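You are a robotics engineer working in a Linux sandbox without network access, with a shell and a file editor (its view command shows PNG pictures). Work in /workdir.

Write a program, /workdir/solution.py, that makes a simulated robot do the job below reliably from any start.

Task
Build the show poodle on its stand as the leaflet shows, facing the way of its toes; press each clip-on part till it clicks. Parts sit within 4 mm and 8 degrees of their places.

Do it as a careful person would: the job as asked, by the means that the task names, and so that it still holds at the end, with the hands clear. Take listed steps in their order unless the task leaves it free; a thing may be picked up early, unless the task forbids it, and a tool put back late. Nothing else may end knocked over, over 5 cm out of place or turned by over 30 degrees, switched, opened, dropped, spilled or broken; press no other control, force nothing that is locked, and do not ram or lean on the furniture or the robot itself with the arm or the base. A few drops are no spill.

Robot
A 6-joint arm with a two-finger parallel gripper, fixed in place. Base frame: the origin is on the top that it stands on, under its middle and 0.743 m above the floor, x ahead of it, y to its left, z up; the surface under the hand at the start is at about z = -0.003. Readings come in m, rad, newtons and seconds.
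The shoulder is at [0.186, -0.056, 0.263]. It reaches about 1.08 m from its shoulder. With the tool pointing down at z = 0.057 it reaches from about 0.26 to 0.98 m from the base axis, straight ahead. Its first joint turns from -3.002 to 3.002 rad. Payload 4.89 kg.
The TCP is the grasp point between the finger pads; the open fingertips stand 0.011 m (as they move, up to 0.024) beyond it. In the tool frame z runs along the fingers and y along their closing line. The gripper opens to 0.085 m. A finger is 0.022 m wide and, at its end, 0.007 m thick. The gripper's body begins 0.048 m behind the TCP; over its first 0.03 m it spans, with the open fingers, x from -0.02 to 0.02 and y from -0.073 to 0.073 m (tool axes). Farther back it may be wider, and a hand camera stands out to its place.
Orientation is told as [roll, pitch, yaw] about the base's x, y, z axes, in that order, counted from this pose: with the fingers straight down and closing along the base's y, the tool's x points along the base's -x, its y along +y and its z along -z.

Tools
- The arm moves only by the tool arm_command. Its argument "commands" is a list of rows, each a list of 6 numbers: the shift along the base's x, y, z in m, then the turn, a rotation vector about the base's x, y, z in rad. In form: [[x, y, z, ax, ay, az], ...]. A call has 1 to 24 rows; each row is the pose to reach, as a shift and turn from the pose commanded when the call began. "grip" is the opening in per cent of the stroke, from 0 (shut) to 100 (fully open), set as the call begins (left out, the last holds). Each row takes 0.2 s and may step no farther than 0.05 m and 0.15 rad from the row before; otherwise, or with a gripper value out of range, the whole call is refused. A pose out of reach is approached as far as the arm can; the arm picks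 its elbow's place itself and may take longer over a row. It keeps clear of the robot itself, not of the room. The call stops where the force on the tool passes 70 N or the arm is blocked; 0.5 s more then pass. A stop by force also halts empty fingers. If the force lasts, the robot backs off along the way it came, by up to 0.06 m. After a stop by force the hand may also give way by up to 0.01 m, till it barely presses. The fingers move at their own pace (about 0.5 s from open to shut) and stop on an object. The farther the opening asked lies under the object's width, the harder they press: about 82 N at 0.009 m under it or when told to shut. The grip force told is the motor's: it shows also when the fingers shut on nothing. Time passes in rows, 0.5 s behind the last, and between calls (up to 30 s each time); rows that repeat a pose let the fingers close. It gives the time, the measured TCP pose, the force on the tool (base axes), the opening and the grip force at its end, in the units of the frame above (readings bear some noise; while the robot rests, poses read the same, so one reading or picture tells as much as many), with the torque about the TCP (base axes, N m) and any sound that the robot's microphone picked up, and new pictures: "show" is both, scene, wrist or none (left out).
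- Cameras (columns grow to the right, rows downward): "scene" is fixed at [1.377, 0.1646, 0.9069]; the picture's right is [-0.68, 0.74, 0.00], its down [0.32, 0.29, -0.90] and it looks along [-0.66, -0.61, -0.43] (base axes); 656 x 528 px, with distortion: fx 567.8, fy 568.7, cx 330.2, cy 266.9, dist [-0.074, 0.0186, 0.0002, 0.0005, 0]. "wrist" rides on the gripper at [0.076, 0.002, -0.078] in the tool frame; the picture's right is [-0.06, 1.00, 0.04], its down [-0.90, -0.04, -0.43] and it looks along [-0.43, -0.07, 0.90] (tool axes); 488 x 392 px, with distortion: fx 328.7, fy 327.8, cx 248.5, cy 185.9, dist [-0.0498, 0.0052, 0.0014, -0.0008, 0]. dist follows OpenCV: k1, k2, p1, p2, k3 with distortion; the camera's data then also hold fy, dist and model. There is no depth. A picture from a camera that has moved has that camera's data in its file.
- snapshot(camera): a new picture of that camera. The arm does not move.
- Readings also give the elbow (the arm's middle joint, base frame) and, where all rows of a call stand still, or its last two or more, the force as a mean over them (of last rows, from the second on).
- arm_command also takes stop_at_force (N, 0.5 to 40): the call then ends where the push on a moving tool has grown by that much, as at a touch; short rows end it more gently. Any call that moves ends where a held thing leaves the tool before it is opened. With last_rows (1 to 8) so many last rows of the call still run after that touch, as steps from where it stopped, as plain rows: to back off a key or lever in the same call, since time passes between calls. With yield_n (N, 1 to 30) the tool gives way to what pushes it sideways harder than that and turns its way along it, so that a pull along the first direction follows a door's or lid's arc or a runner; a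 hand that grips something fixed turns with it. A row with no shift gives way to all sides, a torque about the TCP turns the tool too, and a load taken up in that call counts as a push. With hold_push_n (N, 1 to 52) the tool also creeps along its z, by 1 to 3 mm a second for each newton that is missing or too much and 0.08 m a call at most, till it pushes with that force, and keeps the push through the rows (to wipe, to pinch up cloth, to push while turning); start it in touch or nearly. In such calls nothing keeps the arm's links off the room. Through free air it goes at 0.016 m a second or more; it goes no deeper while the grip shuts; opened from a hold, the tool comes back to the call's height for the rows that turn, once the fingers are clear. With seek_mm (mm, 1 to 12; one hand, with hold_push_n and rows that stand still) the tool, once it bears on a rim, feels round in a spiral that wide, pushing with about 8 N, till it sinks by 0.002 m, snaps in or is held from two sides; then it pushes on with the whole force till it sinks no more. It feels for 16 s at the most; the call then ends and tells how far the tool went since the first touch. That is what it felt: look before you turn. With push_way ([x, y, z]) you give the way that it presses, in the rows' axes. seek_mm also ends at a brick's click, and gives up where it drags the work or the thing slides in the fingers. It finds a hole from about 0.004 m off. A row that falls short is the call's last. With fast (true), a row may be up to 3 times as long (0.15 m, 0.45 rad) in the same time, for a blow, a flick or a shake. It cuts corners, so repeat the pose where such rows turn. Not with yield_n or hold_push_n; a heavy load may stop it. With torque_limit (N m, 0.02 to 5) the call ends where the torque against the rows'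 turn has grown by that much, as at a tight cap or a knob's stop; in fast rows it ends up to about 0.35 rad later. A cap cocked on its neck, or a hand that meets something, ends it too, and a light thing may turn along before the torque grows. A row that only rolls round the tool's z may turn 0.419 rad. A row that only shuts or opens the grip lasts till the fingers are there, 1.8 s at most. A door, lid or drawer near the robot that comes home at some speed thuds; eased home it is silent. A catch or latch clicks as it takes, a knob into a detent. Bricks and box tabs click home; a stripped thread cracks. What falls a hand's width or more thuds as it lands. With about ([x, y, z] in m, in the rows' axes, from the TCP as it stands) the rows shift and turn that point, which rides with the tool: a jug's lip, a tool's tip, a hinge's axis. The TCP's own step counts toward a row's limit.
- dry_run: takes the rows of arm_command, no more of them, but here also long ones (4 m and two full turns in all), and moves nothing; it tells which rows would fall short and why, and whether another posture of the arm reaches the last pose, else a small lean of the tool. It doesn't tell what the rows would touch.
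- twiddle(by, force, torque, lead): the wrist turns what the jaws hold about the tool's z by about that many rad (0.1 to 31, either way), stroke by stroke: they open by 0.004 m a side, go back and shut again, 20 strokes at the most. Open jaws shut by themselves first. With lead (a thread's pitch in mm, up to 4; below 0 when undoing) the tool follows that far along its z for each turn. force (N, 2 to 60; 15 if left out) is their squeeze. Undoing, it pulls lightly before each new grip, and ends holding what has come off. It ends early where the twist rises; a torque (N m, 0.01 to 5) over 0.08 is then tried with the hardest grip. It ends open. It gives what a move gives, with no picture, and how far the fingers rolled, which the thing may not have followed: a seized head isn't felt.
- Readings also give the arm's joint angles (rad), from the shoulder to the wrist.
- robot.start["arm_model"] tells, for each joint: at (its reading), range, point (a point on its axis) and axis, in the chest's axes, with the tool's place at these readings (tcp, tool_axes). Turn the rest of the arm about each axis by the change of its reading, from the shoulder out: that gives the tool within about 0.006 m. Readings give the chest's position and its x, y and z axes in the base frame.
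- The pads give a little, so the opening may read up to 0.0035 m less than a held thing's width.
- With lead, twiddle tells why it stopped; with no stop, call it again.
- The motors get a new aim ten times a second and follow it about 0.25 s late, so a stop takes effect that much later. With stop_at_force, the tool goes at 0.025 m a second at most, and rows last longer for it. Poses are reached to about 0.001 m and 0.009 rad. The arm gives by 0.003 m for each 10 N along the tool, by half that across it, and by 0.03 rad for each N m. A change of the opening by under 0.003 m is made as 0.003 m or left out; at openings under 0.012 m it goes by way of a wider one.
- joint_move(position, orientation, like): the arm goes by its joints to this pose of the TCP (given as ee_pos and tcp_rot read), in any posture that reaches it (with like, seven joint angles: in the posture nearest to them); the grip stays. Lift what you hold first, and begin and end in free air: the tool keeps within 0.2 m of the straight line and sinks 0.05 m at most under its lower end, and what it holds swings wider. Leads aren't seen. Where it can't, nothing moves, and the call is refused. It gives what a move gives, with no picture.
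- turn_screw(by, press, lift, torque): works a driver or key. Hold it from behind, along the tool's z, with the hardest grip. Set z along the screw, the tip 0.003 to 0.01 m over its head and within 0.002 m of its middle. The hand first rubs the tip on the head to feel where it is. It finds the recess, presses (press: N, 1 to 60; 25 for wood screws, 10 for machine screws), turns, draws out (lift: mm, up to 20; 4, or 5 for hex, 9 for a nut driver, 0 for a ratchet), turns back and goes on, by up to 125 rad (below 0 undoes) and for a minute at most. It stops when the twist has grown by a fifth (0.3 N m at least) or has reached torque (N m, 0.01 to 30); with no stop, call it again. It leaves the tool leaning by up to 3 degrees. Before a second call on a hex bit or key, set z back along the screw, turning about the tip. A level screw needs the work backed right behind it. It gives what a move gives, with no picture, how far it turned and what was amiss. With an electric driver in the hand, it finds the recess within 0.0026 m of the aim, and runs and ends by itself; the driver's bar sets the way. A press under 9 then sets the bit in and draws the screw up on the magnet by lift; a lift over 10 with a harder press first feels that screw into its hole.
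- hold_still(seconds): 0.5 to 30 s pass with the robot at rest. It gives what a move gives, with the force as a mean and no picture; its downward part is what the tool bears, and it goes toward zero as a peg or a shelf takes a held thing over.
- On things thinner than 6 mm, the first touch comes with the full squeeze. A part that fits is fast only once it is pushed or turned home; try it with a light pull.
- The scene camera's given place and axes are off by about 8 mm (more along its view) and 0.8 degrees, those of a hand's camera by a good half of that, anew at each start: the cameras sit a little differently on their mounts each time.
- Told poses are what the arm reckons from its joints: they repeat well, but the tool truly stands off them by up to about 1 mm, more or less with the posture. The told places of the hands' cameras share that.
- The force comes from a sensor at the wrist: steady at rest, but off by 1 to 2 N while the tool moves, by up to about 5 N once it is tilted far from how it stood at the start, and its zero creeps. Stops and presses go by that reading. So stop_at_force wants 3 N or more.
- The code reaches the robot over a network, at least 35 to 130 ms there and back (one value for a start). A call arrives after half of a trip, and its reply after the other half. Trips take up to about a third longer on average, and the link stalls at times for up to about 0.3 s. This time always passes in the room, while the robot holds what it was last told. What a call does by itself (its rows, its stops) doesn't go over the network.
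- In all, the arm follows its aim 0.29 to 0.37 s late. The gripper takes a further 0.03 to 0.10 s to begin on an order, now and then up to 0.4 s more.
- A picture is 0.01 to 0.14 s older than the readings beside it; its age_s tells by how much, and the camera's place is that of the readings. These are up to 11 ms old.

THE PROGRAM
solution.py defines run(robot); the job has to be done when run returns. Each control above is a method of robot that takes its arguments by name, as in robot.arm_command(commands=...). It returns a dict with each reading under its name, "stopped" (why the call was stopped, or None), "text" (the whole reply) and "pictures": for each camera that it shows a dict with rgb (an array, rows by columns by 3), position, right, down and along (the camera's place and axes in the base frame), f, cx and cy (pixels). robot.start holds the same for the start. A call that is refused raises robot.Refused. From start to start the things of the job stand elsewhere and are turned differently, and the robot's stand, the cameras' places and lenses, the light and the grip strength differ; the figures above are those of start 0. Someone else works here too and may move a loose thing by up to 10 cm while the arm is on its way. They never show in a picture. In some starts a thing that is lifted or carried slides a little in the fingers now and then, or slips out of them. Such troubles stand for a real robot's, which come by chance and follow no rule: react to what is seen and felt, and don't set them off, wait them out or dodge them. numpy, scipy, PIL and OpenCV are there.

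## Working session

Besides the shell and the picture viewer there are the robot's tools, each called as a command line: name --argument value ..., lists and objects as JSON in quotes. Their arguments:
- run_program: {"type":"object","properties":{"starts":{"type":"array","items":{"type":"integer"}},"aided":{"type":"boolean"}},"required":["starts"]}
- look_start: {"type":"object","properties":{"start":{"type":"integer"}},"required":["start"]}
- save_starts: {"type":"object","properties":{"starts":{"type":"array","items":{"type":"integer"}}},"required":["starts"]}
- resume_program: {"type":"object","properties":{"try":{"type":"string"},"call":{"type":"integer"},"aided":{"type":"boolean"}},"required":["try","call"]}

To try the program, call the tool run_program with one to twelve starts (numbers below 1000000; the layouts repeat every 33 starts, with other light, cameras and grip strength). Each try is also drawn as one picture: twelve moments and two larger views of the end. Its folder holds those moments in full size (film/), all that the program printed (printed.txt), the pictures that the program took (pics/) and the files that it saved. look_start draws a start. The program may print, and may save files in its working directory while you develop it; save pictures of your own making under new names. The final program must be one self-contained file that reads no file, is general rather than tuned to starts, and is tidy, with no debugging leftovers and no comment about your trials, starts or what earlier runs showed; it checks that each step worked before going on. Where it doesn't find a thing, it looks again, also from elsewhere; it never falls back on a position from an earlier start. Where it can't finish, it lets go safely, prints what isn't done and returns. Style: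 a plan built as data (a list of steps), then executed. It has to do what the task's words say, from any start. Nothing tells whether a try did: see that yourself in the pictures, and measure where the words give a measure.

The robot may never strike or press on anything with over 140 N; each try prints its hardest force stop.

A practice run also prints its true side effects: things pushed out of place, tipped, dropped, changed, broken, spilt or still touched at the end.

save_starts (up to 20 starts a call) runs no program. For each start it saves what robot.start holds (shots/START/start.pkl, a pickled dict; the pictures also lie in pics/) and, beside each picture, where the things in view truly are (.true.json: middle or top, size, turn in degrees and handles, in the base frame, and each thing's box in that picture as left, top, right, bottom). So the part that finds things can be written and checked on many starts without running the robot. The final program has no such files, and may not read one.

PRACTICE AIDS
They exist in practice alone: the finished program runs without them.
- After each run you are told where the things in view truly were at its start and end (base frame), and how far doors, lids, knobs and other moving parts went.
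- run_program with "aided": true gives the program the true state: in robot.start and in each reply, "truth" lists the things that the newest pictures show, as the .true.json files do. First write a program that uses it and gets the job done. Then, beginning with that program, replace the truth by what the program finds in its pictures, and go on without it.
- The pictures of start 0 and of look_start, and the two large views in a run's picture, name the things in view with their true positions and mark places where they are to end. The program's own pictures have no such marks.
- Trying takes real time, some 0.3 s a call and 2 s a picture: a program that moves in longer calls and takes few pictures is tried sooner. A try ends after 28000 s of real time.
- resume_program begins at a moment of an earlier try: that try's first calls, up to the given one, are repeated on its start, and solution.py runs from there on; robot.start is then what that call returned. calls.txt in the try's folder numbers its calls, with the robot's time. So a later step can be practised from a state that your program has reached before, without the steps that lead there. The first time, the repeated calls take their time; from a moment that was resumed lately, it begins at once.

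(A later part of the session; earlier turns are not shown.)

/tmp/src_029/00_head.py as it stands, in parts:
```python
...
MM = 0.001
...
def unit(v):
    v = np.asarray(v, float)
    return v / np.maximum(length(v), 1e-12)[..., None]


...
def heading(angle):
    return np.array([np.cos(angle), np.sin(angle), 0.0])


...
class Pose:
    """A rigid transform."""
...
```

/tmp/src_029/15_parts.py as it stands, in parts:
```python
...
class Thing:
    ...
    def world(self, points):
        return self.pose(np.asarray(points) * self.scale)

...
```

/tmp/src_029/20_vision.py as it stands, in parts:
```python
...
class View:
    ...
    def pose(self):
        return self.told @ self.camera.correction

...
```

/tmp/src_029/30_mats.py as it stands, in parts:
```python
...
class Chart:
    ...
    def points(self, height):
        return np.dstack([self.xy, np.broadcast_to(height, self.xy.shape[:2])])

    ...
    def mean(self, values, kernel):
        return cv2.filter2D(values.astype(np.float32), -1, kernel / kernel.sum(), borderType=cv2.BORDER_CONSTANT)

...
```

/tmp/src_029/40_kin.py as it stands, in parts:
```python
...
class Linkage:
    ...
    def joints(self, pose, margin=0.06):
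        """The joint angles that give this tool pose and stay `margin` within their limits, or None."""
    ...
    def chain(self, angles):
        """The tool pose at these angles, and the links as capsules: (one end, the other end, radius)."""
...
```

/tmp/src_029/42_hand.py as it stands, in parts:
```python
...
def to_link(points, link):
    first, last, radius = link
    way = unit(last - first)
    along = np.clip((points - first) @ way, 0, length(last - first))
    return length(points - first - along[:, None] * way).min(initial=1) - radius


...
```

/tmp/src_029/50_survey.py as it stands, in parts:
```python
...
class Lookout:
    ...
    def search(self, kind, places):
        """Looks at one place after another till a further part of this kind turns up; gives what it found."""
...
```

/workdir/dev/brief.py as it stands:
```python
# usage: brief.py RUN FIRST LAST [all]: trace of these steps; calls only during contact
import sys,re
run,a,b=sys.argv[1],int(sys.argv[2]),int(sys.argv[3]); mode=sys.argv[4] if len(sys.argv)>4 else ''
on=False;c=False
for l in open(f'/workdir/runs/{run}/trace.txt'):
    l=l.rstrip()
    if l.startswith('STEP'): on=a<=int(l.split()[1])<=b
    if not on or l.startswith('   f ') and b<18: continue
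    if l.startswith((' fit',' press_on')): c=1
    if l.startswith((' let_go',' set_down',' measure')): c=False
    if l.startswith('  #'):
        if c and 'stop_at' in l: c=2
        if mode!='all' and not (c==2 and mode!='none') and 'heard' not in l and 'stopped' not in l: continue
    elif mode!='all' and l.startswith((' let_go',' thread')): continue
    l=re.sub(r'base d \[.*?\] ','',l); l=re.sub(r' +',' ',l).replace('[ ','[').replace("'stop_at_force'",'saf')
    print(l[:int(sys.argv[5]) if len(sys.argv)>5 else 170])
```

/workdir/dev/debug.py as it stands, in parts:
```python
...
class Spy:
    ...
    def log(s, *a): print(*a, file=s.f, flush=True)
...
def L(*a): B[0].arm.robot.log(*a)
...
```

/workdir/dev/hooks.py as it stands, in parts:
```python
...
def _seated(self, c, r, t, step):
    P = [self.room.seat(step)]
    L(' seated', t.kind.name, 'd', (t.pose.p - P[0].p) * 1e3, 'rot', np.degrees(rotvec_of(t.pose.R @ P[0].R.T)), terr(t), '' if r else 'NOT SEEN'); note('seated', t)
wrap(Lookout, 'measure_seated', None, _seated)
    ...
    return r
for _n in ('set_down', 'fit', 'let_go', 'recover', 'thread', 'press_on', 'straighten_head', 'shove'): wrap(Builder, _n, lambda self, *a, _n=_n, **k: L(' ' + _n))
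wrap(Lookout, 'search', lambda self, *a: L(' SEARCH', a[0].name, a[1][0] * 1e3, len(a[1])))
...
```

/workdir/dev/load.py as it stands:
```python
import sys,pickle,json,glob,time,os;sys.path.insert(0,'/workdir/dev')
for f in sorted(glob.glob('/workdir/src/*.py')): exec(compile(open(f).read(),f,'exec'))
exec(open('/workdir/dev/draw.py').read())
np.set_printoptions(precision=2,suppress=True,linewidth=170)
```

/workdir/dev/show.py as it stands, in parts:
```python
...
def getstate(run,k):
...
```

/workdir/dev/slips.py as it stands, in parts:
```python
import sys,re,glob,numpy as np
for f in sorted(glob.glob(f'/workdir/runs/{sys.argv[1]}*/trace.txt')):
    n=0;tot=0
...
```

run_program --starts '[10,11,12,14,15,16,17,18,19,21,22,23]' --aided true

```text
start 10: the program ran to its end; ended at 2070 s after 1275 calls; force stops 0; side effects: none; picture: runs/029_start10/film.png
truly, at the start (base frame, m): poodle stand middle [0.442, -0.434, 0.033], turned 179.0 degrees; ankle cuff middle [0.475, -0.892, 0.014], turned -118.0 degrees; ankle cuff middle [0.452, -0.788, 0.014], turned -168.0 degrees; ankle cuff middle [0.436, -0.69, 0.014], turned -39.0 degrees; poodle body middle [0.566, -0.815, 0.059], turned -78.0 degrees; poodle neck middle [0.629, -0.275, 0.013], turned -157.0 degrees; mane ring middle [0.527, -0.139, 0.011], turned 51.0 degrees; model collar middle [0.63, -0.197, -0.003], turned -29.0 degrees; foreleg middle [0.242, -0.762, 0.002], turned -98.0 degrees; foreleg middle [0.377, -0.716, 0.012], turned -28.0 degrees; hind leg middle [0.322, -0.875, 0.006], turned -145.0 degrees; hind leg middle [0.391, -0.868, 0.014], turned -98.0 degrees; poodle head middle [0.462, -0.212, 0.026], turned 64.0 degrees; poodle ear middle [0.388, -0.299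, 0.012], turned 5.0 degrees; poodle ear middle [0.418, -0.152, 0.012], turned 116.0 degrees; topknot middle [0.619, -0.12, 0.009], turned 126.0 degrees
truly, at the end (base frame, m): poodle stand middle [0.441, -0.434, 0.033], turned 179.0 degrees; ankle cuff middle [0.385, -0.451, 0.039], turned -2.0 degrees; ankle cuff middle [0.499, -0.415, 0.039], turned -59.0 degrees; ankle cuff middle [0.498, -0.453, 0.039], turned -46.0 degrees; ankle cuff middle [0.385, -0.414, 0.039], turned 48.0 degrees; poodle body middle [0.439, -0.433, 0.178], turned 179.0 degrees; mane ring middle [0.381, -0.432, 0.189], turned 34.0 degrees; model collar middle [0.381, -0.431, 0.206], turned -75.0 degrees; foreleg middle [0.384, -0.451, 0.093], turned 57.0 degrees; foreleg middle [0.385, -0.414, 0.093], turned 171.0 degrees; hind leg middle [0.498, -0.453, 0.093], turned -105.0 degrees; hind leg middle [0.499, -0.416, 0.093], turned -23.0 degrees; poodle head middle [0.364, -0.431, 0.248], turned 178.0 degrees; poodle ear middle [0.382, -0.395, 0.244], turned -81.0 degrees; poodle ear middle [0.38, -0.469, 0.245], turned -107.0 degrees; topknot middle [0.381, -0.432, 0.278], turned 113.0 degrees
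The poodle is built, and every clip-on part has clicked.

start 11: the program ran to its end; ended at 1808 s after 1155 calls; force stops 0; side effects: none; picture: runs/029_start11/film.png
truly, at the start (base frame, m): poodle stand middle [0.341, -0.499, 0.035], turned 85.0 degrees; ankle cuff middle [0.38, -0.757, 0.017], turned -149.0 degrees; ankle cuff middle [0.301, -0.204, 0.017], turned -122.0 degrees; ankle cuff middle [0.272, -0.911, 0.009], turned -175.0 degrees; ankle cuff middle [0.347, -0.721, 0.017], turned -79.0 degrees; poodle body middle [0.393, -0.874, 0.057], turned -96.0 degrees; poodle neck middle [0.35, -0.195, 0.024], turned 86.0 degrees; mane ring middle [0.462, -0.145, 0.014], turned -66.0 degrees; model collar middle [0.545, -0.27, 0.001], turned -102.0 degrees; foreleg middle [0.233, -0.684, 0.013], turned 143.0 degrees; foreleg middle [0.147, -0.808, 0.005], turned 5.0 degrees; hind leg middle [0.187, -0.716, 0.009], turned 33.0 degrees; hind leg middle [0.262, -0.613, 0.009], turned 91.0 degrees; poodle head middle [0.376, -0.263, 0.029], turned -12.0 degrees; poodle ear middle [0.297, -0.38, 0.007], turned -99.0 degrees; poodle ear middle [0.285, -0.271, 0.022], turned -152.0 degrees
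truly, at the end (base frame, m): poodle stand middle [0.34, -0.494, 0.035], turned 85.0 degrees; ankle cuff middle [0.327, -0.438, 0.041], turned -84.0 degrees; ankle cuff middle [0.317, -0.547, 0.041], turned 162.0 degrees; ankle cuff middle [0.362, -0.441, 0.041], turned 107.0 degrees; ankle cuff middle [0.353, -0.55, 0.041], turned -40.0 degrees; poodle body middle [0.34, -0.492, 0.174], turned 85.0 degrees; poodle neck middle [0.345, -0.437, 0.195], turned 8.0 degrees; mane ring middle [0.345, -0.437, 0.185], turned -58.0 degrees; model collar middle [0.345, -0.436, 0.201], turned -162.0 degrees; foreleg middle [0.362, -0.441, 0.092], turned -82.0 degrees; foreleg middle [0.327, -0.438, 0.092], turned 49.0 degrees; hind leg middle [0.353, -0.55, 0.092], turned 85.0 degrees; poodle head middle [0.346, -0.42, 0.241], turned 85.0 degrees; poodle ear middle [0.38, -0.439, 0.238], turned -160.0 degrees; poodle ear middle [0.309, -0.433, 0.238], turned 97.0 degrees; topknot middle [0.345, -0.436, 0.27], turned 160.0 degrees
The poodle is built, and every clip-on part has clicked.

start 12: the program ran to its end; ended at 1984 s after 1244 calls; force stops 0; side effects: none; picture: runs/029_start12/film.png
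truly, at the start (base frame, m): poodle stand middle [0.315, -0.573, 0.031], turned 107.0 degrees; ankle cuff middle [0.35, -0.747, 0.013], turned 145.0 degrees; ankle cuff middle [0.321, -0.862, 0.013], turned 90.0 degrees; ankle cuff middle [0.315, -0.79, 0.013], turned 93.0 degrees; ankle cuff middle [0.305, -0.734, 0.013], turned 144.0 degrees; poodle body middle [0.464, -0.802, 0.052], turned -130.0 degrees; poodle neck middle [0.406, -0.212, 0.02], turned 153.0 degrees; mane ring middle [0.499, -0.218, 0.011], turned -5.0 degrees; model collar middle [0.487, -0.306, 0.005], turned -149.0 degrees; foreleg middle [0.218, -0.759, 0.011], turned -30.0 degrees; foreleg middle [0.239, -0.844, 0.01], turned 13.0 degrees; hind leg middle [0.172, -0.829, 0.006], turned 54.0 degrees; hind leg middle [0.201, -0.935, 0.01], turned -169.0 degrees; poodle head middle [0.382, -0.319, 0.024], turned -70.0 degrees; poodle ear middle [0.213, -0.288, 0.004], turned -177.0 degrees; poodle ear middle [0.289, -0.234, 0.011], turned 40.0 degrees
truly, at the end (base frame, m): poodle stand middle [0.315, -0.573, 0.031], turned 106.0 degrees; ankle cuff middle [0.347, -0.618, 0.036], turned 122.0 degrees; ankle cuff middle [0.317, -0.518, 0.036], turned 71.0 degrees; ankle cuff middle [0.284, -0.527, 0.036], turned 149.0 degrees; ankle cuff middle [0.313, -0.628, 0.036], turned -153.0 degrees; poodle body middle [0.314, -0.571, 0.164], turned 106.0 degrees; poodle neck middle [0.299, -0.519, 0.183], turned 145.0 degrees; mane ring middle [0.299, -0.519, 0.174], turned -107.0 degrees; model collar middle [0.299, -0.518, 0.19], turned -163.0 degrees; foreleg middle [0.284, -0.528, 0.085], turned 65.0 degrees; foreleg middle [0.317, -0.518, 0.085], turned 58.0 degrees; hind leg middle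 [0.313, -0.628, 0.085], turned -152.0 degrees; hind leg middle [0.346, -0.618, 0.085], turned -101.0 degrees; poodle head middle [0.295, -0.505, 0.228], turned 106.0 degrees; poodle ear middle [0.266, -0.529, 0.225], turned -159.0 degrees; poodle ear middle [0.332, -0.51, 0.224], turned -169.0 degrees
Not done: the collar is out of place

start 14: the program ran to its end; ended at 2007 s after 1204 calls; force stops 0; side effects: none; picture: runs/029_start14/film.png
truly, at the start (base frame, m): poodle stand middle [0.462, -0.512, 0.035], turned -2.0 degrees; ankle cuff middle [0.545, -0.834, 0.016], turned -33.0 degrees; ankle cuff middle [0.472, -0.848, 0.016], turned -179.0 degrees; ankle cuff middle [0.406, -0.849, 0.016], turned -180.0 degrees; ankle cuff middle [0.326, -0.845, 0.016], turned -42.0 degrees; poodle body middle [0.481, -0.701, 0.064], turned 12.0 degrees; poodle neck middle [0.411, -0.256, 0.023], turned 4.0 degrees; mane ring middle [0.619, -0.248, 0.013], turned -59.0 degrees; model collar middle [0.618, -0.315, 0.007], turned -167.0 degrees; foreleg middle [0.292, -0.805, 0.032], turned 129.0 degrees; foreleg middle [0.284, -0.908, 0.003], turned -12.0 degrees; hind leg middle [0.242, -0.913, 0.007], turned 166.0 degrees; hind leg middle [0.27, -0.846, 0.007], turned 160.0 degrees; poodle head middle [0.501, -0.307, 0.028], turned 128.0 degrees; poodle ear middle [0.328, -0.211, 0.005], turned 54.0 degrees; poodle ear middle [0.424, -0.297, 0.021], turned -157.0 degrees
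truly, at the end (base frame, m): poodle stand middle [0.462, -0.512, 0.035], turned -3.0 degrees; ankle cuff middle [0.518, -0.534, 0.041], turned 91.0 degrees; ankle cuff middle [0.521, -0.495, 0.041], turned -141.0 degrees; ankle cuff middle [0.403, -0.527, 0.041], turned -141.0 degrees; ankle cuff middle [0.405, -0.49, 0.041], turned 36.0 degrees; poodle body middle [0.463, -0.511, 0.183], turned -3.0 degrees; poodle neck middle [0.523, -0.514, 0.204], turned 31.0 degrees; mane ring middle [0.523, -0.514, 0.194], turned -59.0 degrees; model collar middle [0.522, -0.514, 0.211], turned 149.0 degrees; foreleg middle [0.52, -0.495, 0.095], turned 126.0 degrees; foreleg middle [0.519, -0.533, 0.095], turned 80.0 degrees; hind leg middle [0.403, -0.528, 0.095], turned 126.0 degrees; hind leg middle [0.404, -0.49, 0.095], turned -40.0 degrees; poodle head middle [0.539, -0.515, 0.254], turned -3.0 degrees; poodle ear middle [0.52, -0.552, 0.25], turned 91.0 degrees; poodle ear middle [0.524, -0.476, 0.25], turned -112.0 degrees
The poodle is built, and every clip-on part has clicked.

start 15: the program ran to its end; ended at 1886 s after 1181 calls; force stops 0; side effects: none; picture: runs/029_start15/film.png
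truly, at the start (base frame, m): poodle stand middle [0.412, -0.495, 0.036], turned 108.0 degrees; ankle cuff middle [0.455, -0.843, 0.019], turned -130.0 degrees; ankle cuff middle [0.431, -0.775, 0.019], turned 1.0 degrees; ankle cuff middle [0.428, -0.694, 0.019], turned 26.0 degrees; ankle cuff middle [0.46, -0.638, 0.019], turned 125.0 degrees; poodle body middle [0.545, -0.835, 0.057], turned 121.0 degrees; poodle neck middle [0.364, -0.278, 0.026], turned -123.0 degrees; mane ring middle [0.571, -0.177, 0.016], turned 11.0 degrees; model collar middle [0.547, -0.265, 0.011], turned -114.0 degrees; foreleg middle [0.345, -0.765, 0.041], turned 81.0 degrees; foreleg middle [0.245, -0.803, 0.008], turned -106.0 degrees; hind leg middle [0.242, -0.763, 0.011], turned 32.0 degrees; hind leg middle [0.338, -0.85, 0.019], turned -55.0 degrees; poodle head middle [0.446, -0.314, 0.03], turned 44.0 degrees; poodle ear middle [0.322, -0.174, 0.01], turned 80.0 degrees; poodle ear middle [0.444, -0.195, 0.017], turned 35.0 degrees
truly, at the end (base frame, m): poodle stand middle [0.411, -0.492, 0.036], turned 108.0 degrees; ankle cuff middle [0.411, -0.438, 0.042], turned 115.0 degrees; ankle cuff middle [0.378, -0.448, 0.042], turned -27.0 degrees; ankle cuff middle [0.411, -0.546, 0.042], turned 75.0 degrees; ankle cuff middle [0.443, -0.535, 0.042], turned 178.0 degrees; poodle body middle [0.41, -0.49, 0.167], turned 108.0 degrees; mane ring middle [0.394, -0.44, 0.176], turned -52.0 degrees; model collar middle [0.393, -0.44, 0.192], turned -152.0 degrees; foreleg middle [0.379, -0.448, 0.09], turned 73.0 degrees; foreleg middle [0.411, -0.438, 0.09], turned -104.0 degrees; hind leg middle [0.411, -0.546, 0.09], turned 141.0 degrees; hind leg middle [0.443, -0.535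, 0.09], turned 100.0 degrees; poodle head middle [0.389, -0.426, 0.229], turned 107.0 degrees; poodle ear middle [0.426, -0.43, 0.226], turned 40.0 degrees; poodle ear middle [0.362, -0.45, 0.226], turned 54.0 degrees; topknot middle [0.393, -0.44, 0.256], turned -167.0 degrees
The poodle is built, and every clip-on part has clicked.

start 16: the program ran to its end; ended at 1980 s after 1281 calls; force stops 0; side effects: none; picture: runs/029_start16/film.png
truly, at the start (base frame, m): poodle stand middle [0.637, -0.018, 0.033], turned -144.0 degrees; ankle cuff middle [0.896, -0.25, 0.015], turned 72.0 degrees; ankle cuff middle [0.966, -0.294, 0.007], turned -135.0 degrees; ankle cuff middle [0.791, -0.174, 0.015], turned 47.0 degrees; ankle cuff middle [0.717, -0.158, 0.015], turned -173.0 degrees; poodle body middle [0.867, -0.087, 0.055], turned -104.0 degrees; poodle neck middle [0.395, 0.189, 0.022], turned 54.0 degrees; mane ring middle [0.408, 0.29, 0.012], turned 68.0 degrees; model collar middle [0.481, 0.285, 0.007], turned 75.0 degrees; foreleg middle [0.751, -0.367, 0.003], turned 105.0 degrees; foreleg middle [0.679, -0.223, 0.011], turned 132.0 degrees; hind leg middle [0.842, -0.306, 0.015], turned 12.0 degrees; hind leg middle [0.719, -0.273, 0.016], turned -85.0 degrees; poodle head middle [0.474, 0.205, 0.027], turned -78.0 degrees; poodle ear middle [0.468, 0.004, 0.005], turned 99.0 degrees; poodle ear middle [0.493, 0.077, 0.013], turned 42.0 degrees
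truly, at the end (base frame, m): poodle stand middle [0.634, -0.016, 0.033], turned -145.0 degrees; ankle cuff middle [0.6, -0.063, 0.039], turned 106.0 degrees; ankle cuff middle [0.579, -0.033, 0.039], turned -126.0 degrees; ankle cuff middle [0.668, 0.03, 0.039], turned -4.0 degrees; ankle cuff middle [0.689, 0.001, 0.039], turned -157.0 degrees; poodle body middle [0.633, -0.017, 0.173], turned -145.0 degrees; mane ring middle [0.587, -0.049, 0.183], turned -45.0 degrees; model collar middle [0.586, -0.049, 0.2], turned 20.0 degrees; foreleg middle [0.579, -0.033, 0.091], turned 144.0 degrees; foreleg middle [0.6, -0.063, 0.091], turned 125.0 degrees; hind leg middle [0.669, 0.03, 0.091], turned 19.0 degrees; hind leg middle [0.689, 0.001, 0.091], turned -38.0 degrees; poodle head middle [0.573, -0.059, 0.24], turned -144.0 degrees; poodle ear middle [0.608, -0.079, 0.236], turned 134.0 degrees; poodle ear middle [0.565, -0.021, 0.237], turned -53.0 degrees; topknot middle [0.587, -0.05, 0.269], turned 86.0 degrees
The poodle is built, and every clip-on part has clicked.

start 17: the program ran to its end; ended at 1698 s after 1071 calls; force stops 0; side effects: none; picture: runs/029_start17/film.png
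truly, at the start (base frame, m): poodle stand middle [0.347, -0.54, 0.034], turned 23.0 degrees; ankle cuff middle [0.255, -0.885, 0.017], turned 27.0 degrees; ankle cuff middle [0.223, -0.826, 0.017], turned 94.0 degrees; ankle cuff middle [0.302, -0.773, 0.017], turned -5.0 degrees; ankle cuff middle [0.317, -0.73, 0.017], turned -115.0 degrees; poodle body middle [0.373, -0.917, 0.055], turned 94.0 degrees; poodle neck middle [0.315, -0.24, 0.023], turned 25.0 degrees; mane ring middle [0.586, -0.245, 0.006], turned -64.0 degrees; model collar middle [0.349, -0.157, 0.008], turned 0.0 degrees; foreleg middle [0.184, -0.852, 0.039], turned -50.0 degrees; foreleg middle [0.115, -0.744, 0.005], turned -44.0 degrees; hind leg middle [0.174, -0.889, 0.039], turned 118.0 degrees; hind leg middle [0.108, -0.856, 0.009], turned 148.0 degrees; poodle head middle [0.4, -0.255, 0.028], turned -117.0 degrees; poodle ear middle [0.274, -0.384, 0.007], turned 179.0 degrees; poodle ear middle [0.333, -0.194, 0.021], turned 172.0 degrees
truly, at the end (base frame, m): poodle stand middle [0.345, -0.537, 0.034], turned 22.0 degrees; ankle cuff middle [0.4, -0.533, 0.04], turned -18.0 degrees; ankle cuff middle [0.388, -0.501, 0.04], turned 162.0 degrees; ankle cuff middle [0.303, -0.574, 0.04], turned -100.0 degrees; ankle cuff middle [0.289, -0.541, 0.04], turned -79.0 degrees; poodle body middle [0.346, -0.537, 0.169], turned 22.0 degrees; mane ring middle [0.397, -0.516, 0.179], turned -53.0 degrees; model collar middle [0.396, -0.516, 0.194], turned -65.0 degrees; foreleg middle [0.388, -0.501, 0.089], turned -62.0 degrees; foreleg middle [0.401, -0.533, 0.089], turned -72.0 degrees; hind leg middle [0.29, -0.541, 0.089], turned -162.0 degrees; hind leg middle [0.303, -0.573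, 0.089], turned 15.0 degrees; poodle head middle [0.411, -0.51, 0.233], turned 22.0 degrees; poodle ear middle [0.409, -0.548, 0.23], turned 124.0 degrees; poodle ear middle [0.383, -0.484, 0.23], turned 102.0 degrees; topknot middle [0.396, -0.516, 0.261], turned 143.0 degrees
The poodle is built, and every clip-on part has clicked.

start 18: the program ran to its end; ended at 1680 s after 1102 calls; force stops 0; side effects: none; picture: runs/029_start18/film.png
truly, at the start (base frame, m): poodle stand middle [0.545, -0.323, 0.032], turned -68.0 degrees; ankle cuff middle [0.704, -0.617, 0.014], turned 105.0 degrees; ankle cuff middle [0.681, -0.575, 0.014], turned 93.0 degrees; ankle cuff middle [0.675, -0.525, 0.014], turned -125.0 degrees; ankle cuff middle [0.634, -0.45, 0.014], turned 5.0 degrees; poodle body middle [0.784, -0.472, 0.054], turned -160.0 degrees; poodle neck middle [0.48, -0.118, 0.021], turned -169.0 degrees; mane ring middle [0.667, 0.088, 0.003], turned 127.0 degrees; model collar middle [0.508, 0.047, 0.005], turned -152.0 degrees; foreleg middle [0.618, -0.559, 0.01], turned -164.0 degrees; foreleg middle [0.643, -0.642, 0.01], turned -7.0 degrees; hind leg middle [0.553, -0.6, 0.011], turned -144.0 degrees; hind leg middle [0.601, -0.508, 0.014], turned 60.0 degrees; poodle head middle [0.516, -0.051, 0.025], turned 140.0 degrees; poodle ear middle [0.666, -0.076, 0.012], turned 122.0 degrees; poodle ear middle [0.439, -0.012, 0.012], turned 168.0 degrees
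truly, at the end (base frame, m): poodle stand middle [0.54, -0.32, 0.032], turned -67.0 degrees; ankle cuff middle [0.545, -0.377, 0.038], turned 120.0 degrees; ankle cuff middle [0.578, -0.363, 0.038], turned -21.0 degrees; ankle cuff middle [0.502, -0.276, 0.038], turned 17.0 degrees; ankle cuff middle [0.535, -0.262, 0.038], turned -10.0 degrees; poodle body middle [0.541, -0.32, 0.172], turned -67.0 degrees; poodle neck middle [0.564, -0.373, 0.193], turned 168.0 degrees; mane ring middle [0.564, -0.373, 0.183], turned -151.0 degrees; model collar middle [0.565, -0.372, 0.199], turned 158.0 degrees; foreleg middle [0.579, -0.363, 0.089], turned 48.0 degrees; foreleg middle [0.545, -0.377, 0.089], turned -6.0 degrees; hind leg middle [0.502, -0.276, 0.089], turned -31.0 degrees; hind leg middle [0.536, -0.262, 0.089], turned 60.0 degrees; poodle head middle [0.569, -0.388, 0.239], turned -68.0 degrees; poodle ear middle [0.529, -0.386, 0.236], turned 164.0 degrees; poodle ear middle [0.597, -0.359, 0.236], turned -92.0 degrees
The poodle is built, and every clip-on part has clicked.

start 19: the program ran to its end; ended at 1896 s after 1196 calls; force stops 0; side effects: none; picture: runs/029_start19/film.png
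truly, at the start (base frame, m): poodle stand middle [0.345, -0.526, 0.031], turned 66.0 degrees; ankle cuff middle [0.416, -0.713, 0.014], turned -97.0 degrees; ankle cuff middle [0.335, -0.799, 0.014], turned 94.0 degrees; ankle cuff middle [0.353, -0.87, 0.014], turned -167.0 degrees; ankle cuff middle [0.367, -0.703, 0.014], turned -130.0 degrees; poodle body middle [0.496, -0.864, 0.051], turned 147.0 degrees; poodle neck middle [0.481, -0.18, 0.02], turned -15.0 degrees; mane ring middle [0.584, -0.231, 0.003], turned 176.0 degrees; model collar middle [0.447, -0.121, 0.006], turned -34.0 degrees; foreleg middle [0.199, -0.846, 0.002], turned 146.0 degrees; foreleg middle [0.273, -0.693, 0.011], turned -110.0 degrees; hind leg middle [0.255, -0.868, 0.014], turned -158.0 degrees; hind leg middle [0.209, -0.789, 0.006], turned -150.0 degrees; poodle head middle [0.413, -0.267, 0.025], turned -117.0 degrees; poodle ear middle [0.294, -0.356, 0.005], turned -88.0 degrees; poodle ear middle [0.401, -0.202, 0.011], turned -61.0 degrees
truly, at the end (base frame, m): poodle stand middle [0.344, -0.526, 0.031], turned 66.0 degrees; ankle cuff middle [0.338, -0.58, 0.036], turned -81.0 degrees; ankle cuff middle [0.35, -0.472, 0.036], turned 48.0 degrees; ankle cuff middle [0.38, -0.485, 0.036], turned -72.0 degrees; ankle cuff middle [0.307, -0.566, 0.036], turned -136.0 degrees; poodle body middle [0.345, -0.525, 0.162], turned 66.0 degrees; mane ring middle [0.365, -0.476, 0.172], turned -131.0 degrees; model collar middle [0.366, -0.476, 0.187], turned 74.0 degrees; foreleg middle [0.381, -0.485, 0.085], turned 162.0 degrees; foreleg middle [0.35, -0.472, 0.085], turned -16.0 degrees; hind leg middle [0.339, -0.58, 0.085], turned -100.0 degrees; hind leg middle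 [0.308, -0.566, 0.085], turned 21.0 degrees; poodle head middle [0.373, -0.462, 0.225], turned 65.0 degrees; poodle ear middle [0.397, -0.49, 0.222], turned -173.0 degrees; poodle ear middle [0.336, -0.462, 0.222], turned 170.0 degrees; topknot middle [0.367, -0.476, 0.252], turned -45.0 degrees
The poodle is built, and every clip-on part has clicked.

start 21: the program ran to its end; ended at 1684 s after 1041 calls; force stops 0; side effects: none; picture: runs/029_start21/film.png
truly, at the start (base frame, m): poodle stand middle [0.335, -0.521, 0.029], turned 92.0 degrees; ankle cuff middle [0.303, -0.921, 0.012], turned -92.0 degrees; ankle cuff middle [0.306, -0.824, 0.012], turned -38.0 degrees; ankle cuff middle [0.348, -0.258, 0.012], turned 66.0 degrees; ankle cuff middle [0.336, -0.776, 0.012], turned -53.0 degrees; poodle body middle [0.47, -0.863, 0.049], turned 160.0 degrees; poodle neck middle [0.447, -0.185, 0.019], turned 28.0 degrees; mane ring middle [0.533, -0.237, 0.009], turned -128.0 degrees; model collar middle [0.541, -0.293, 0.004], turned 152.0 degrees; foreleg middle [0.153, -0.852, 0.001], turned -157.0 degrees; foreleg middle [0.316, -0.653, 0.001], turned -5.0 degrees; hind leg middle [0.26, -0.881, 0.033], turned 75.0 degrees; hind leg middle [0.252, -0.807, 0.015], turned -124.0 degrees; poodle head middle [0.425, -0.337, 0.023], turned 105.0 degrees; poodle ear middle [0.307, -0.202, 0.003], turned 179.0 degrees; poodle ear middle [0.476, -0.248, 0.01], turned -120.0 degrees
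truly, at the end (base frame, m): poodle stand middle [0.335, -0.521, 0.029], turned 92.0 degrees; ankle cuff middle [0.349, -0.469, 0.034], turned 152.0 degrees; ankle cuff middle [0.316, -0.47, 0.034], turned 115.0 degrees; ankle cuff middle [0.32, -0.572, 0.034], turned 130.0 degrees; ankle cuff middle [0.353, -0.571, 0.034], turned -97.0 degrees; poodle body middle [0.335, -0.519, 0.158], turned 93.0 degrees; mane ring middle [0.332, -0.466, 0.168], turned -96.0 degrees; model collar middle [0.332, -0.466, 0.183], turned 124.0 degrees; foreleg middle [0.349, -0.469, 0.082], turned -2.0 degrees; foreleg middle [0.316, -0.471, 0.082], turned -9.0 degrees; hind leg middle [0.32, -0.572, 0.082], turned 151.0 degrees; hind leg middle [0.353, -0.571, 0.082], turned -36.0 degrees; poodle head middle [0.331, -0.452, 0.22], turned 93.0 degrees; poodle ear middle [0.299, -0.469, 0.217], turned 3.0 degrees; poodle ear middle [0.365, -0.465, 0.217], turned -162.0 degrees; topknot middle [0.332, -0.467, 0.247], turned -44.0 degrees
The poodle is built, and every clip-on part has clicked.

start 22: the program ran to its end; ended at 1949 s after 1247 calls; force stops 0; side effects: none; picture: runs/029_start22/film.png
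truly, at the start (base frame, m): poodle stand middle [0.439, -0.431, 0.028], turned 110.0 degrees; ankle cuff middle [0.464, -0.85, 0.003], turned 15.0 degrees; ankle cuff middle [0.587, -0.562, 0.013], turned 32.0 degrees; ankle cuff middle [0.483, -0.671, 0.011], turned -15.0 degrees; ankle cuff middle [0.503, -0.604, 0.011], turned 40.0 degrees; poodle body middle [0.623, -0.666, 0.048], turned -176.0 degrees; poodle neck middle [0.556, -0.17, 0.017], turned -12.0 degrees; mane ring middle [0.488, -0.06, 0.008], turned -158.0 degrees; model collar middle [0.501, -0.145, 0.003], turned -64.0 degrees; foreleg middle [0.319, -0.82, -0.001], turned -60.0 degrees; foreleg middle [0.406, -0.622, 0.007], turned 61.0 degrees; hind leg middle [0.455, -0.787, 0.032], turned 116.0 degrees; hind leg middle [0.318, -0.765, 0.003], turned -80.0 degrees; poodle head middle [0.441, -0.182, 0.021], turned 148.0 degrees; poodle ear middle [0.368, -0.305, 0.001], turned -8.0 degrees; poodle ear middle [0.332, -0.231, 0.009], turned 60.0 degrees
truly, at the end (base frame, m): poodle stand middle [0.439, -0.431, 0.028], turned 110.0 degrees; ankle cuff middle [0.437, -0.377, 0.033], turned -28.0 degrees; ankle cuff middle [0.406, -0.388, 0.033], turned 24.0 degrees; ankle cuff middle [0.473, -0.473, 0.033], turned -39.0 degrees; ankle cuff middle [0.441, -0.485, 0.033], turned 88.0 degrees; poodle body middle [0.439, -0.43, 0.159], turned 110.0 degrees; mane ring middle [0.421, -0.38, 0.168], turned -166.0 degrees; model collar middle [0.421, -0.38, 0.184], turned -99.0 degrees; foreleg middle [0.405, -0.388, 0.081], turned 32.0 degrees; foreleg middle [0.437, -0.377, 0.081], turned 88.0 degrees; hind leg middle [0.441, -0.485, 0.081], turned 88.0 degrees; hind leg middle [0.473,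 -0.473, 0.081], turned 54.0 degrees; poodle head middle [0.415, -0.366, 0.221], turned 112.0 degrees; poodle ear middle [0.452, -0.368, 0.219], turned 113.0 degrees; poodle ear middle [0.389, -0.393, 0.218], turned 7.0 degrees; topknot middle [0.42, -0.38, 0.248], turned 26.0 degrees
The poodle is built, and every clip-on part has clicked.

start 23: the program ran to its end; ended at 1999 s after 1275 calls; force stops 0; side effects: none; picture: runs/029_start23/film.png
truly, at the start (base frame, m): poodle stand middle [0.409, -0.459, 0.04], turned 88.0 degrees; ankle cuff middle [0.514, -0.86, 0.014], turned 171.0 degrees; ankle cuff middle [0.334, -0.268, 0.022], turned 46.0 degrees; ankle cuff middle [0.448, -0.685, 0.022], turned 40.0 degrees; ankle cuff middle [0.48, -0.717, 0.022], turned 171.0 degrees; poodle body middle [0.554, -0.716, 0.065], turned -73.0 degrees; poodle neck middle [0.426, -0.051, 0.029], turned 44.0 degrees; mane ring middle [0.543, -0.068, 0.014], turned -116.0 degrees; model collar middle [0.334, -0.125, 0.013], turned -105.0 degrees; foreleg middle [0.235, -0.742, 0.01], turned -89.0 degrees; foreleg middle [0.401, -0.788, 0.018], turned -32.0 degrees; hind leg middle [0.372, -0.642, 0.022], turned -90.0 degrees; hind leg middle [0.342, -0.813, 0.014], turned -14.0 degrees; poodle head middle [0.414, -0.176, 0.033], turned -161.0 degrees; poodle ear middle [0.226, -0.191, 0.012], turned -14.0 degrees; poodle ear middle [0.308, -0.221, 0.019], turned 145.0 degrees
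truly, at the end (base frame, m): poodle stand middle [0.406, -0.455, 0.04], turned 88.0 degrees; ankle cuff middle [0.426, -0.4, 0.046], turned 78.0 degrees; ankle cuff middle [0.387, -0.51, 0.046], turned -61.0 degrees; ankle cuff middle [0.423, -0.51, 0.046], turned 65.0 degrees; ankle cuff middle [0.39, -0.399, 0.046], turned 122.0 degrees; poodle body middle [0.406, -0.453, 0.18], turned 88.0 degrees; mane ring middle [0.409, -0.396, 0.191], turned -36.0 degrees; model collar middle [0.408, -0.397, 0.207], turned -97.0 degrees; foreleg middle [0.39, -0.399, 0.097], turned -42.0 degrees; foreleg middle [0.426, -0.4, 0.097], turned 171.0 degrees; hind leg middle [0.386, -0.509, 0.097], turned -15.0 degrees; hind leg middle [0.422, -0.51, 0.097], turned 100.0 degrees; poodle head middle [0.409, -0.38, 0.247], turned 87.0 degrees; poodle ear middle [0.372, -0.394, 0.244], turned 18.0 degrees; poodle ear middle [0.444, -0.398, 0.244], turned -167.0 degrees; topknot middle [0.408, -0.396, 0.276], turned -128.0 degrees
The poodle is built, and every clip-on part has clicked.
```

```bash
cd /workdir && cat > dev/digest.sh <<'E'
#!/bin/bash
# usage: digest.sh RUNPREFIX
for d in $(ls -d /workdir/runs/$1_start* | sort -V); do
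python3 - $d <<'P'
import sys,re
T=open(sys.argv[1]+'/trace.txt').read().split('\n'); k='s'; ev=[]; F=0
for l in T:
    if l.startswith('STEP'): k=l.split()[1]
    m=re.search(r' F \[(.*?)\]',l)
    if m: F=max(F,sum(float(x)**2 for x in m[1].split(','))**.5)
    if 'leant' in l: ev.append(f'{k}:LEANT '+l.split()[0]+l[l.index("{'the") if "{'the" in l else -60:][:60])
    for w in ('TROUBLE','SEARCH','OVERSH',' shove',' press_on',' straighten','GONE','NOT SEEN','Traceback'):
        if w in l: ev.append(f'{k}:'+l.strip().replace('TROUBLE ','')[:48])
print(sys.argv[1].split('/')[-1],'Fmax %.0f'%F,T[-2][4:],'|','; '.join(ev)[:900])
P
done
E
chmod +x dev/digest.sh; dev/digest.sh 029; awk '/STEP 18/,0' runs/029_start12/trace.txt | grep -v '#' | cut -c1-140
```

```text
029_start10 Fmax 46 call 1275 t 2070 cpu 287 | 1:measure ankle cuff [ 450.6 -788.7   15. ] moved ; 1:SEARCH ankle cuff [ 450.6 -788.7   15. ] 1; 4:it slid in the fingers; 7:the foreleg slipped out of the fingers; 7:SEARCH foreleg [ 384.4 -695.2   87.7] 1; 7:the foreleg slipped out of the fingers; 7:SEARCH foreleg [ 423.7 -559.4  203.4] 1; 8:the body slipped out of the fingers; 8:SEARCH body [ 518.7 -649.3  215.9] 1
029_start11 Fmax 48 call 1155 t 1808 cpu 283 | s:OVERSHADOWED ear; s:it slid in the fingers; 7:the foreleg slipped out of the fingers; 7:SEARCH foreleg [ 233.7 -684.3   48.9] 1
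029_start12 Fmax 31 call 1244 t 1984 cpu 261 | 0:it slid in the fingers; 4:the fingers did not get hold of it; 6:the foreleg slipped out of the fingers; 6:SEARCH foreleg [ 226.8 -752.6  163.1] 1
029_start14 Fmax 27 call 1204 t 2007 cpu 338 | 5:LEANT #357{'the upper arm leant on something, up to 10 N': ''}; 5:LEANT #358{'the upper arm leant on something, up to 10 N': ''}; 5:it slid in the fingers; 7:LEANT #553{'the upper arm leant on something, up to 5 N': ''}
029_start15 Fmax 47 call 1181 t 1886 cpu 260 | 
029_start16 Fmax 40 call 1281 t 1980 cpu 321 | 12:it slid in the fingers; 16:the fingers did not get hold of it; 16:the fingers did not get hold of it; 16:the tail slipped out of the fingers; 16:SEARCH tail [461.  157.9  60.3] 1; 16:the tail slipped out of the fingers; 16:SEARCH tail [583.3 118.7 229.8] 1
029_start17 Fmax 50 call 1071 t 1698 cpu 232 | 16:SEARCH tail [ 341.8 -532.2   -4.4] 15
029_start18 Fmax 58 call 1102 t 1680 cpu 263 | 
029_start19 Fmax 37 call 1196 t 1896 cpu 267 | 0:measure ankle cuff [ 368.  -701.8   13.7] moved ; 0:SEARCH ankle cuff [ 368.  -701.8   13.7] 1; 11:it slid in the fingers
029_start21 Fmax 29 call 1041 t 1684 cpu 248 | 
029_start22 Fmax 47 call 1247 t 1949 cpu 297 | 11:it slid in the fingers; 12:the head slipped out of the fingers; 12:SEARCH head [ 440.1 -180.8   57.5] 1; 16:it has moved; 16:measure tail [429.8 -42.9  62.5] moved [0. 0. 0.; 16:SEARCH tail [429.8 -42.9  62.5] 1
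029_start23 Fmax 46 call 1275 t 1998 cpu 303 | 6:it slid in the fingers; 7:the foreleg slipped out of the fingers; 7:SEARCH foreleg [ 559.6 -445.5  132.9] 1; 7:the foreleg slipped out of the fingers; 7:SEARCH foreleg [ 411.1 -276.6   85.9] 1; 13:it slid in the fingers; 16:SEARCH tail [ 449.9 -445.4   -0.4] 15
STEP 18 inspect call 1230
 model d [-0.1 -0.6  0. ] yaw 0.23 agree 0.91 True err [-0.2  1.   2.1] truetilt 0 headyaw 105.6 [106.0]
   f stand [0. 0. 0.] tilt 0.1 err [-0.2  1.   2.1] truetilt 0
   f ankle cuff [-54.9  17.6  32.6] tilt 0.0 err [0.8 1.1 0.8] truetilt 0
   f ankle cuff [-55.4 -18.4  32.9] tilt 0.0 err [-0.2  0.5  1.1] truetilt 0
   f ankle cuff [55.3 16.9 32.6] tilt 0.1 err [0.2 0.8 0.9] truetilt 0
   f ankle cuff [ 55.1 -18.6  32.9] tilt 0.1 err [-0.4  1.5  1.2] truetilt 0
   f hind leg [-54.9  17.6  60.4] tilt 0.1 err [0.8 1.  0.5] truetilt 0
   f hind leg [-55.4 -17.5  60.8] tilt 0.4 err [0.2 0.3 0.8] truetilt 0
   f foreleg [55.2 18.1 60.7] tilt 0.0 err [-0.8  1.4  0.8] truetilt 0
   f foreleg [ 54.6 -18.2  60.6] tilt 0.5 err [-0.6  0.5  0.7] truetilt 0
   f body [  0.6   0.2 121.9] tilt 0.2 err [ 0.3  0.4 -0.3] truetilt 0
   f neck [ 58.4   0.1 179.5] tilt 0.0 err [-0.4  0.1  0.6] truetilt 0
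   f mane ring [ 59.5  -0.7 179.7] tilt 0.9 err [-0.1  1.5  0.3] truetilt 0
   f collar [ 59.1  -1.1 197.7] tilt 0.2 err [ 0.5  0.1 -3.9] truetilt 0
   f head [ 58.6  -0.5 221.7] tilt 1.0 err [-0.7  2.2  0.5] truetilt 0
   f ear [ 58.9  35.5 225.2] tilt 0.4 err [0.2 0.8 0.3] truetilt 0
   f ear [ 57.4 -36.1 224.9] tilt 0.7 err [0.2 0.1 1.1] truetilt 0
   f topknot [ 58.5  -0.5 261.8] tilt 0.2 
   f tail [-67.7   0.5 178.7] tilt 0.2 
   f pompom [-67.4   0.4 215.9] tilt 0.1 
END call 1244 t 1984 cpu 261
```

View /workdir/runs/029_start12/film.png

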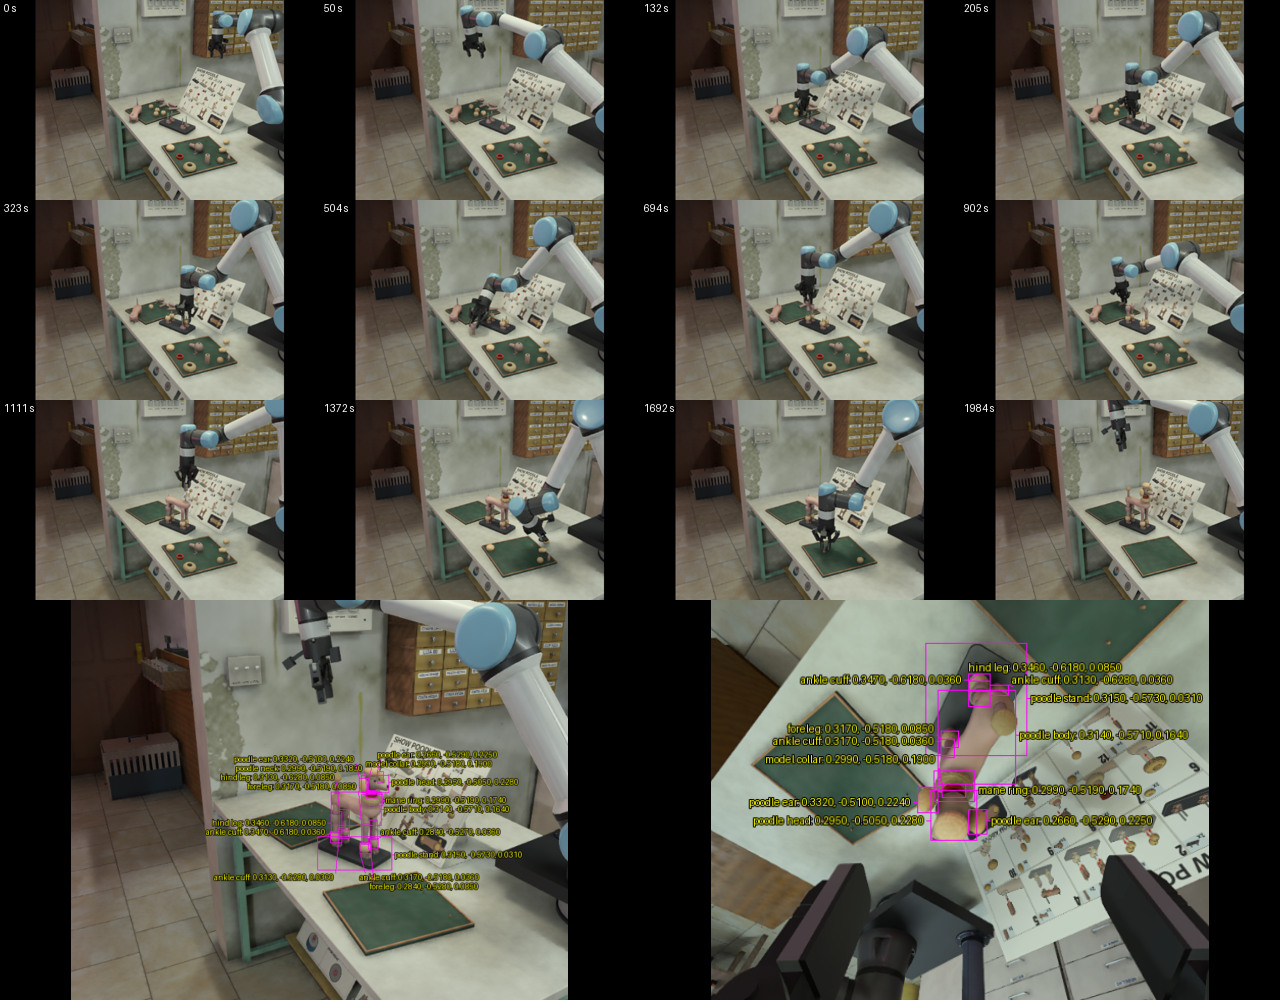

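```bash
cd /workdir && python3 dev/brief.py 029_start14 353 362 all 200; python3 dev/brief.py 029_start14 549 558 all 200; cat > /tmp/l6.py <<'E'
__name__='x'; exec(open('/workdir/dev/show.py').read())
import re
def posat(run,n):
    l=[l for l in open(f'/workdir/runs/{run}/trace.txt') if l.startswith(f'  #{n} ')][0]; return np.array(re.search(r'-> \[(.*?)\]',l)[1].split(),float)
for run,k,m in (('029_start14',5,357),('029_start14',7,553)):
    b=getstate(run,k); pics,fits=pickle.load(open(f'/workdir/runs/{run}/log.pkl','rb'))
    b.arm.reading=[p for p in pics if p['n']<m][-1]['reading']; tool=Pose(posat(run,m)*MM,b.arm.pose.R)
    j=b.arm.linkage.joints(tool,0); links=b.arm.linkage.chain(j)[1]; L=b.room.leaflet; P=L.cloud
    print(run,m,j,[round(float(to_link(P,l))*1e3,1) for l in links])
    a,c,_=links[0]; u=unit(c-a); s=heading(j[0]+np.pi/2); R=np.c_[u,s,np.cross(u,s)]
    Q=L.kind.points; top=Q[Q[:,2]>Q[:,2].max()-1e-6]; top=top[top[:,1]<top[:,1].mean()]
    print(((L.world(top)-a)@R*1e3).round().tolist(), L.kind.points.max(0)*1e3)
E
python3 /tmp/l6.py
```

```text
029_start14 357 [-1.59  1.44  0.3   1.82  1.3  -0.5 ] [34.1, 11.9, 6.2, 19.0, 5.4, 19.7, 112.5]
[[747.0, -55.0, -99.0], [718.0, -56.0, -96.0], [689.0, -58.0, -92.0], [660.0, -59.0, -88.0], [631.0, -61.0, -84.0], [602.0, -63.0, -80.0], [573.0, -64.0, -77.0], [544.0, -66.0, -73.0], [515.0, -67.0, -69.0], [486.0, -69.0, -65.0], [456.0, -70.0, -62.0], [427.0, -72.0, -58.0], [398.0, -73.0, -54.0], [369.0, -75.0, -50.0], [340.0, -77.0, -47.0], [311.0, -78.0, -43.0]] [220.15 195.36 268.26]
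029_start14 553 [-1.58  1.45  0.27  1.65  1.17 -0.17] [35.1, 6.6, 7.1, 14.9, 6.5, 24.6, 105.7]
[[749.0, -61.0, -93.0], [720.0, -63.0, -90.0], [690.0, -64.0, -86.0], [661.0, -65.0, -83.0], [632.0, -66.0, -79.0], [603.0, -68.0, -76.0], [574.0, -69.0, -72.0], [545.0, -70.0, -68.0], [516.0, -72.0, -65.0], [487.0, -73.0, -61.0], [458.0, -74.0, -58.0], [428.0, -76.0, -54.0], [399.0, -77.0, -51.0], [370.0, -78.0, -47.0], [341.0, -80.0, -44.0], [312.0, -81.0, -40.0]] [220.15 195.36 268.26]
```

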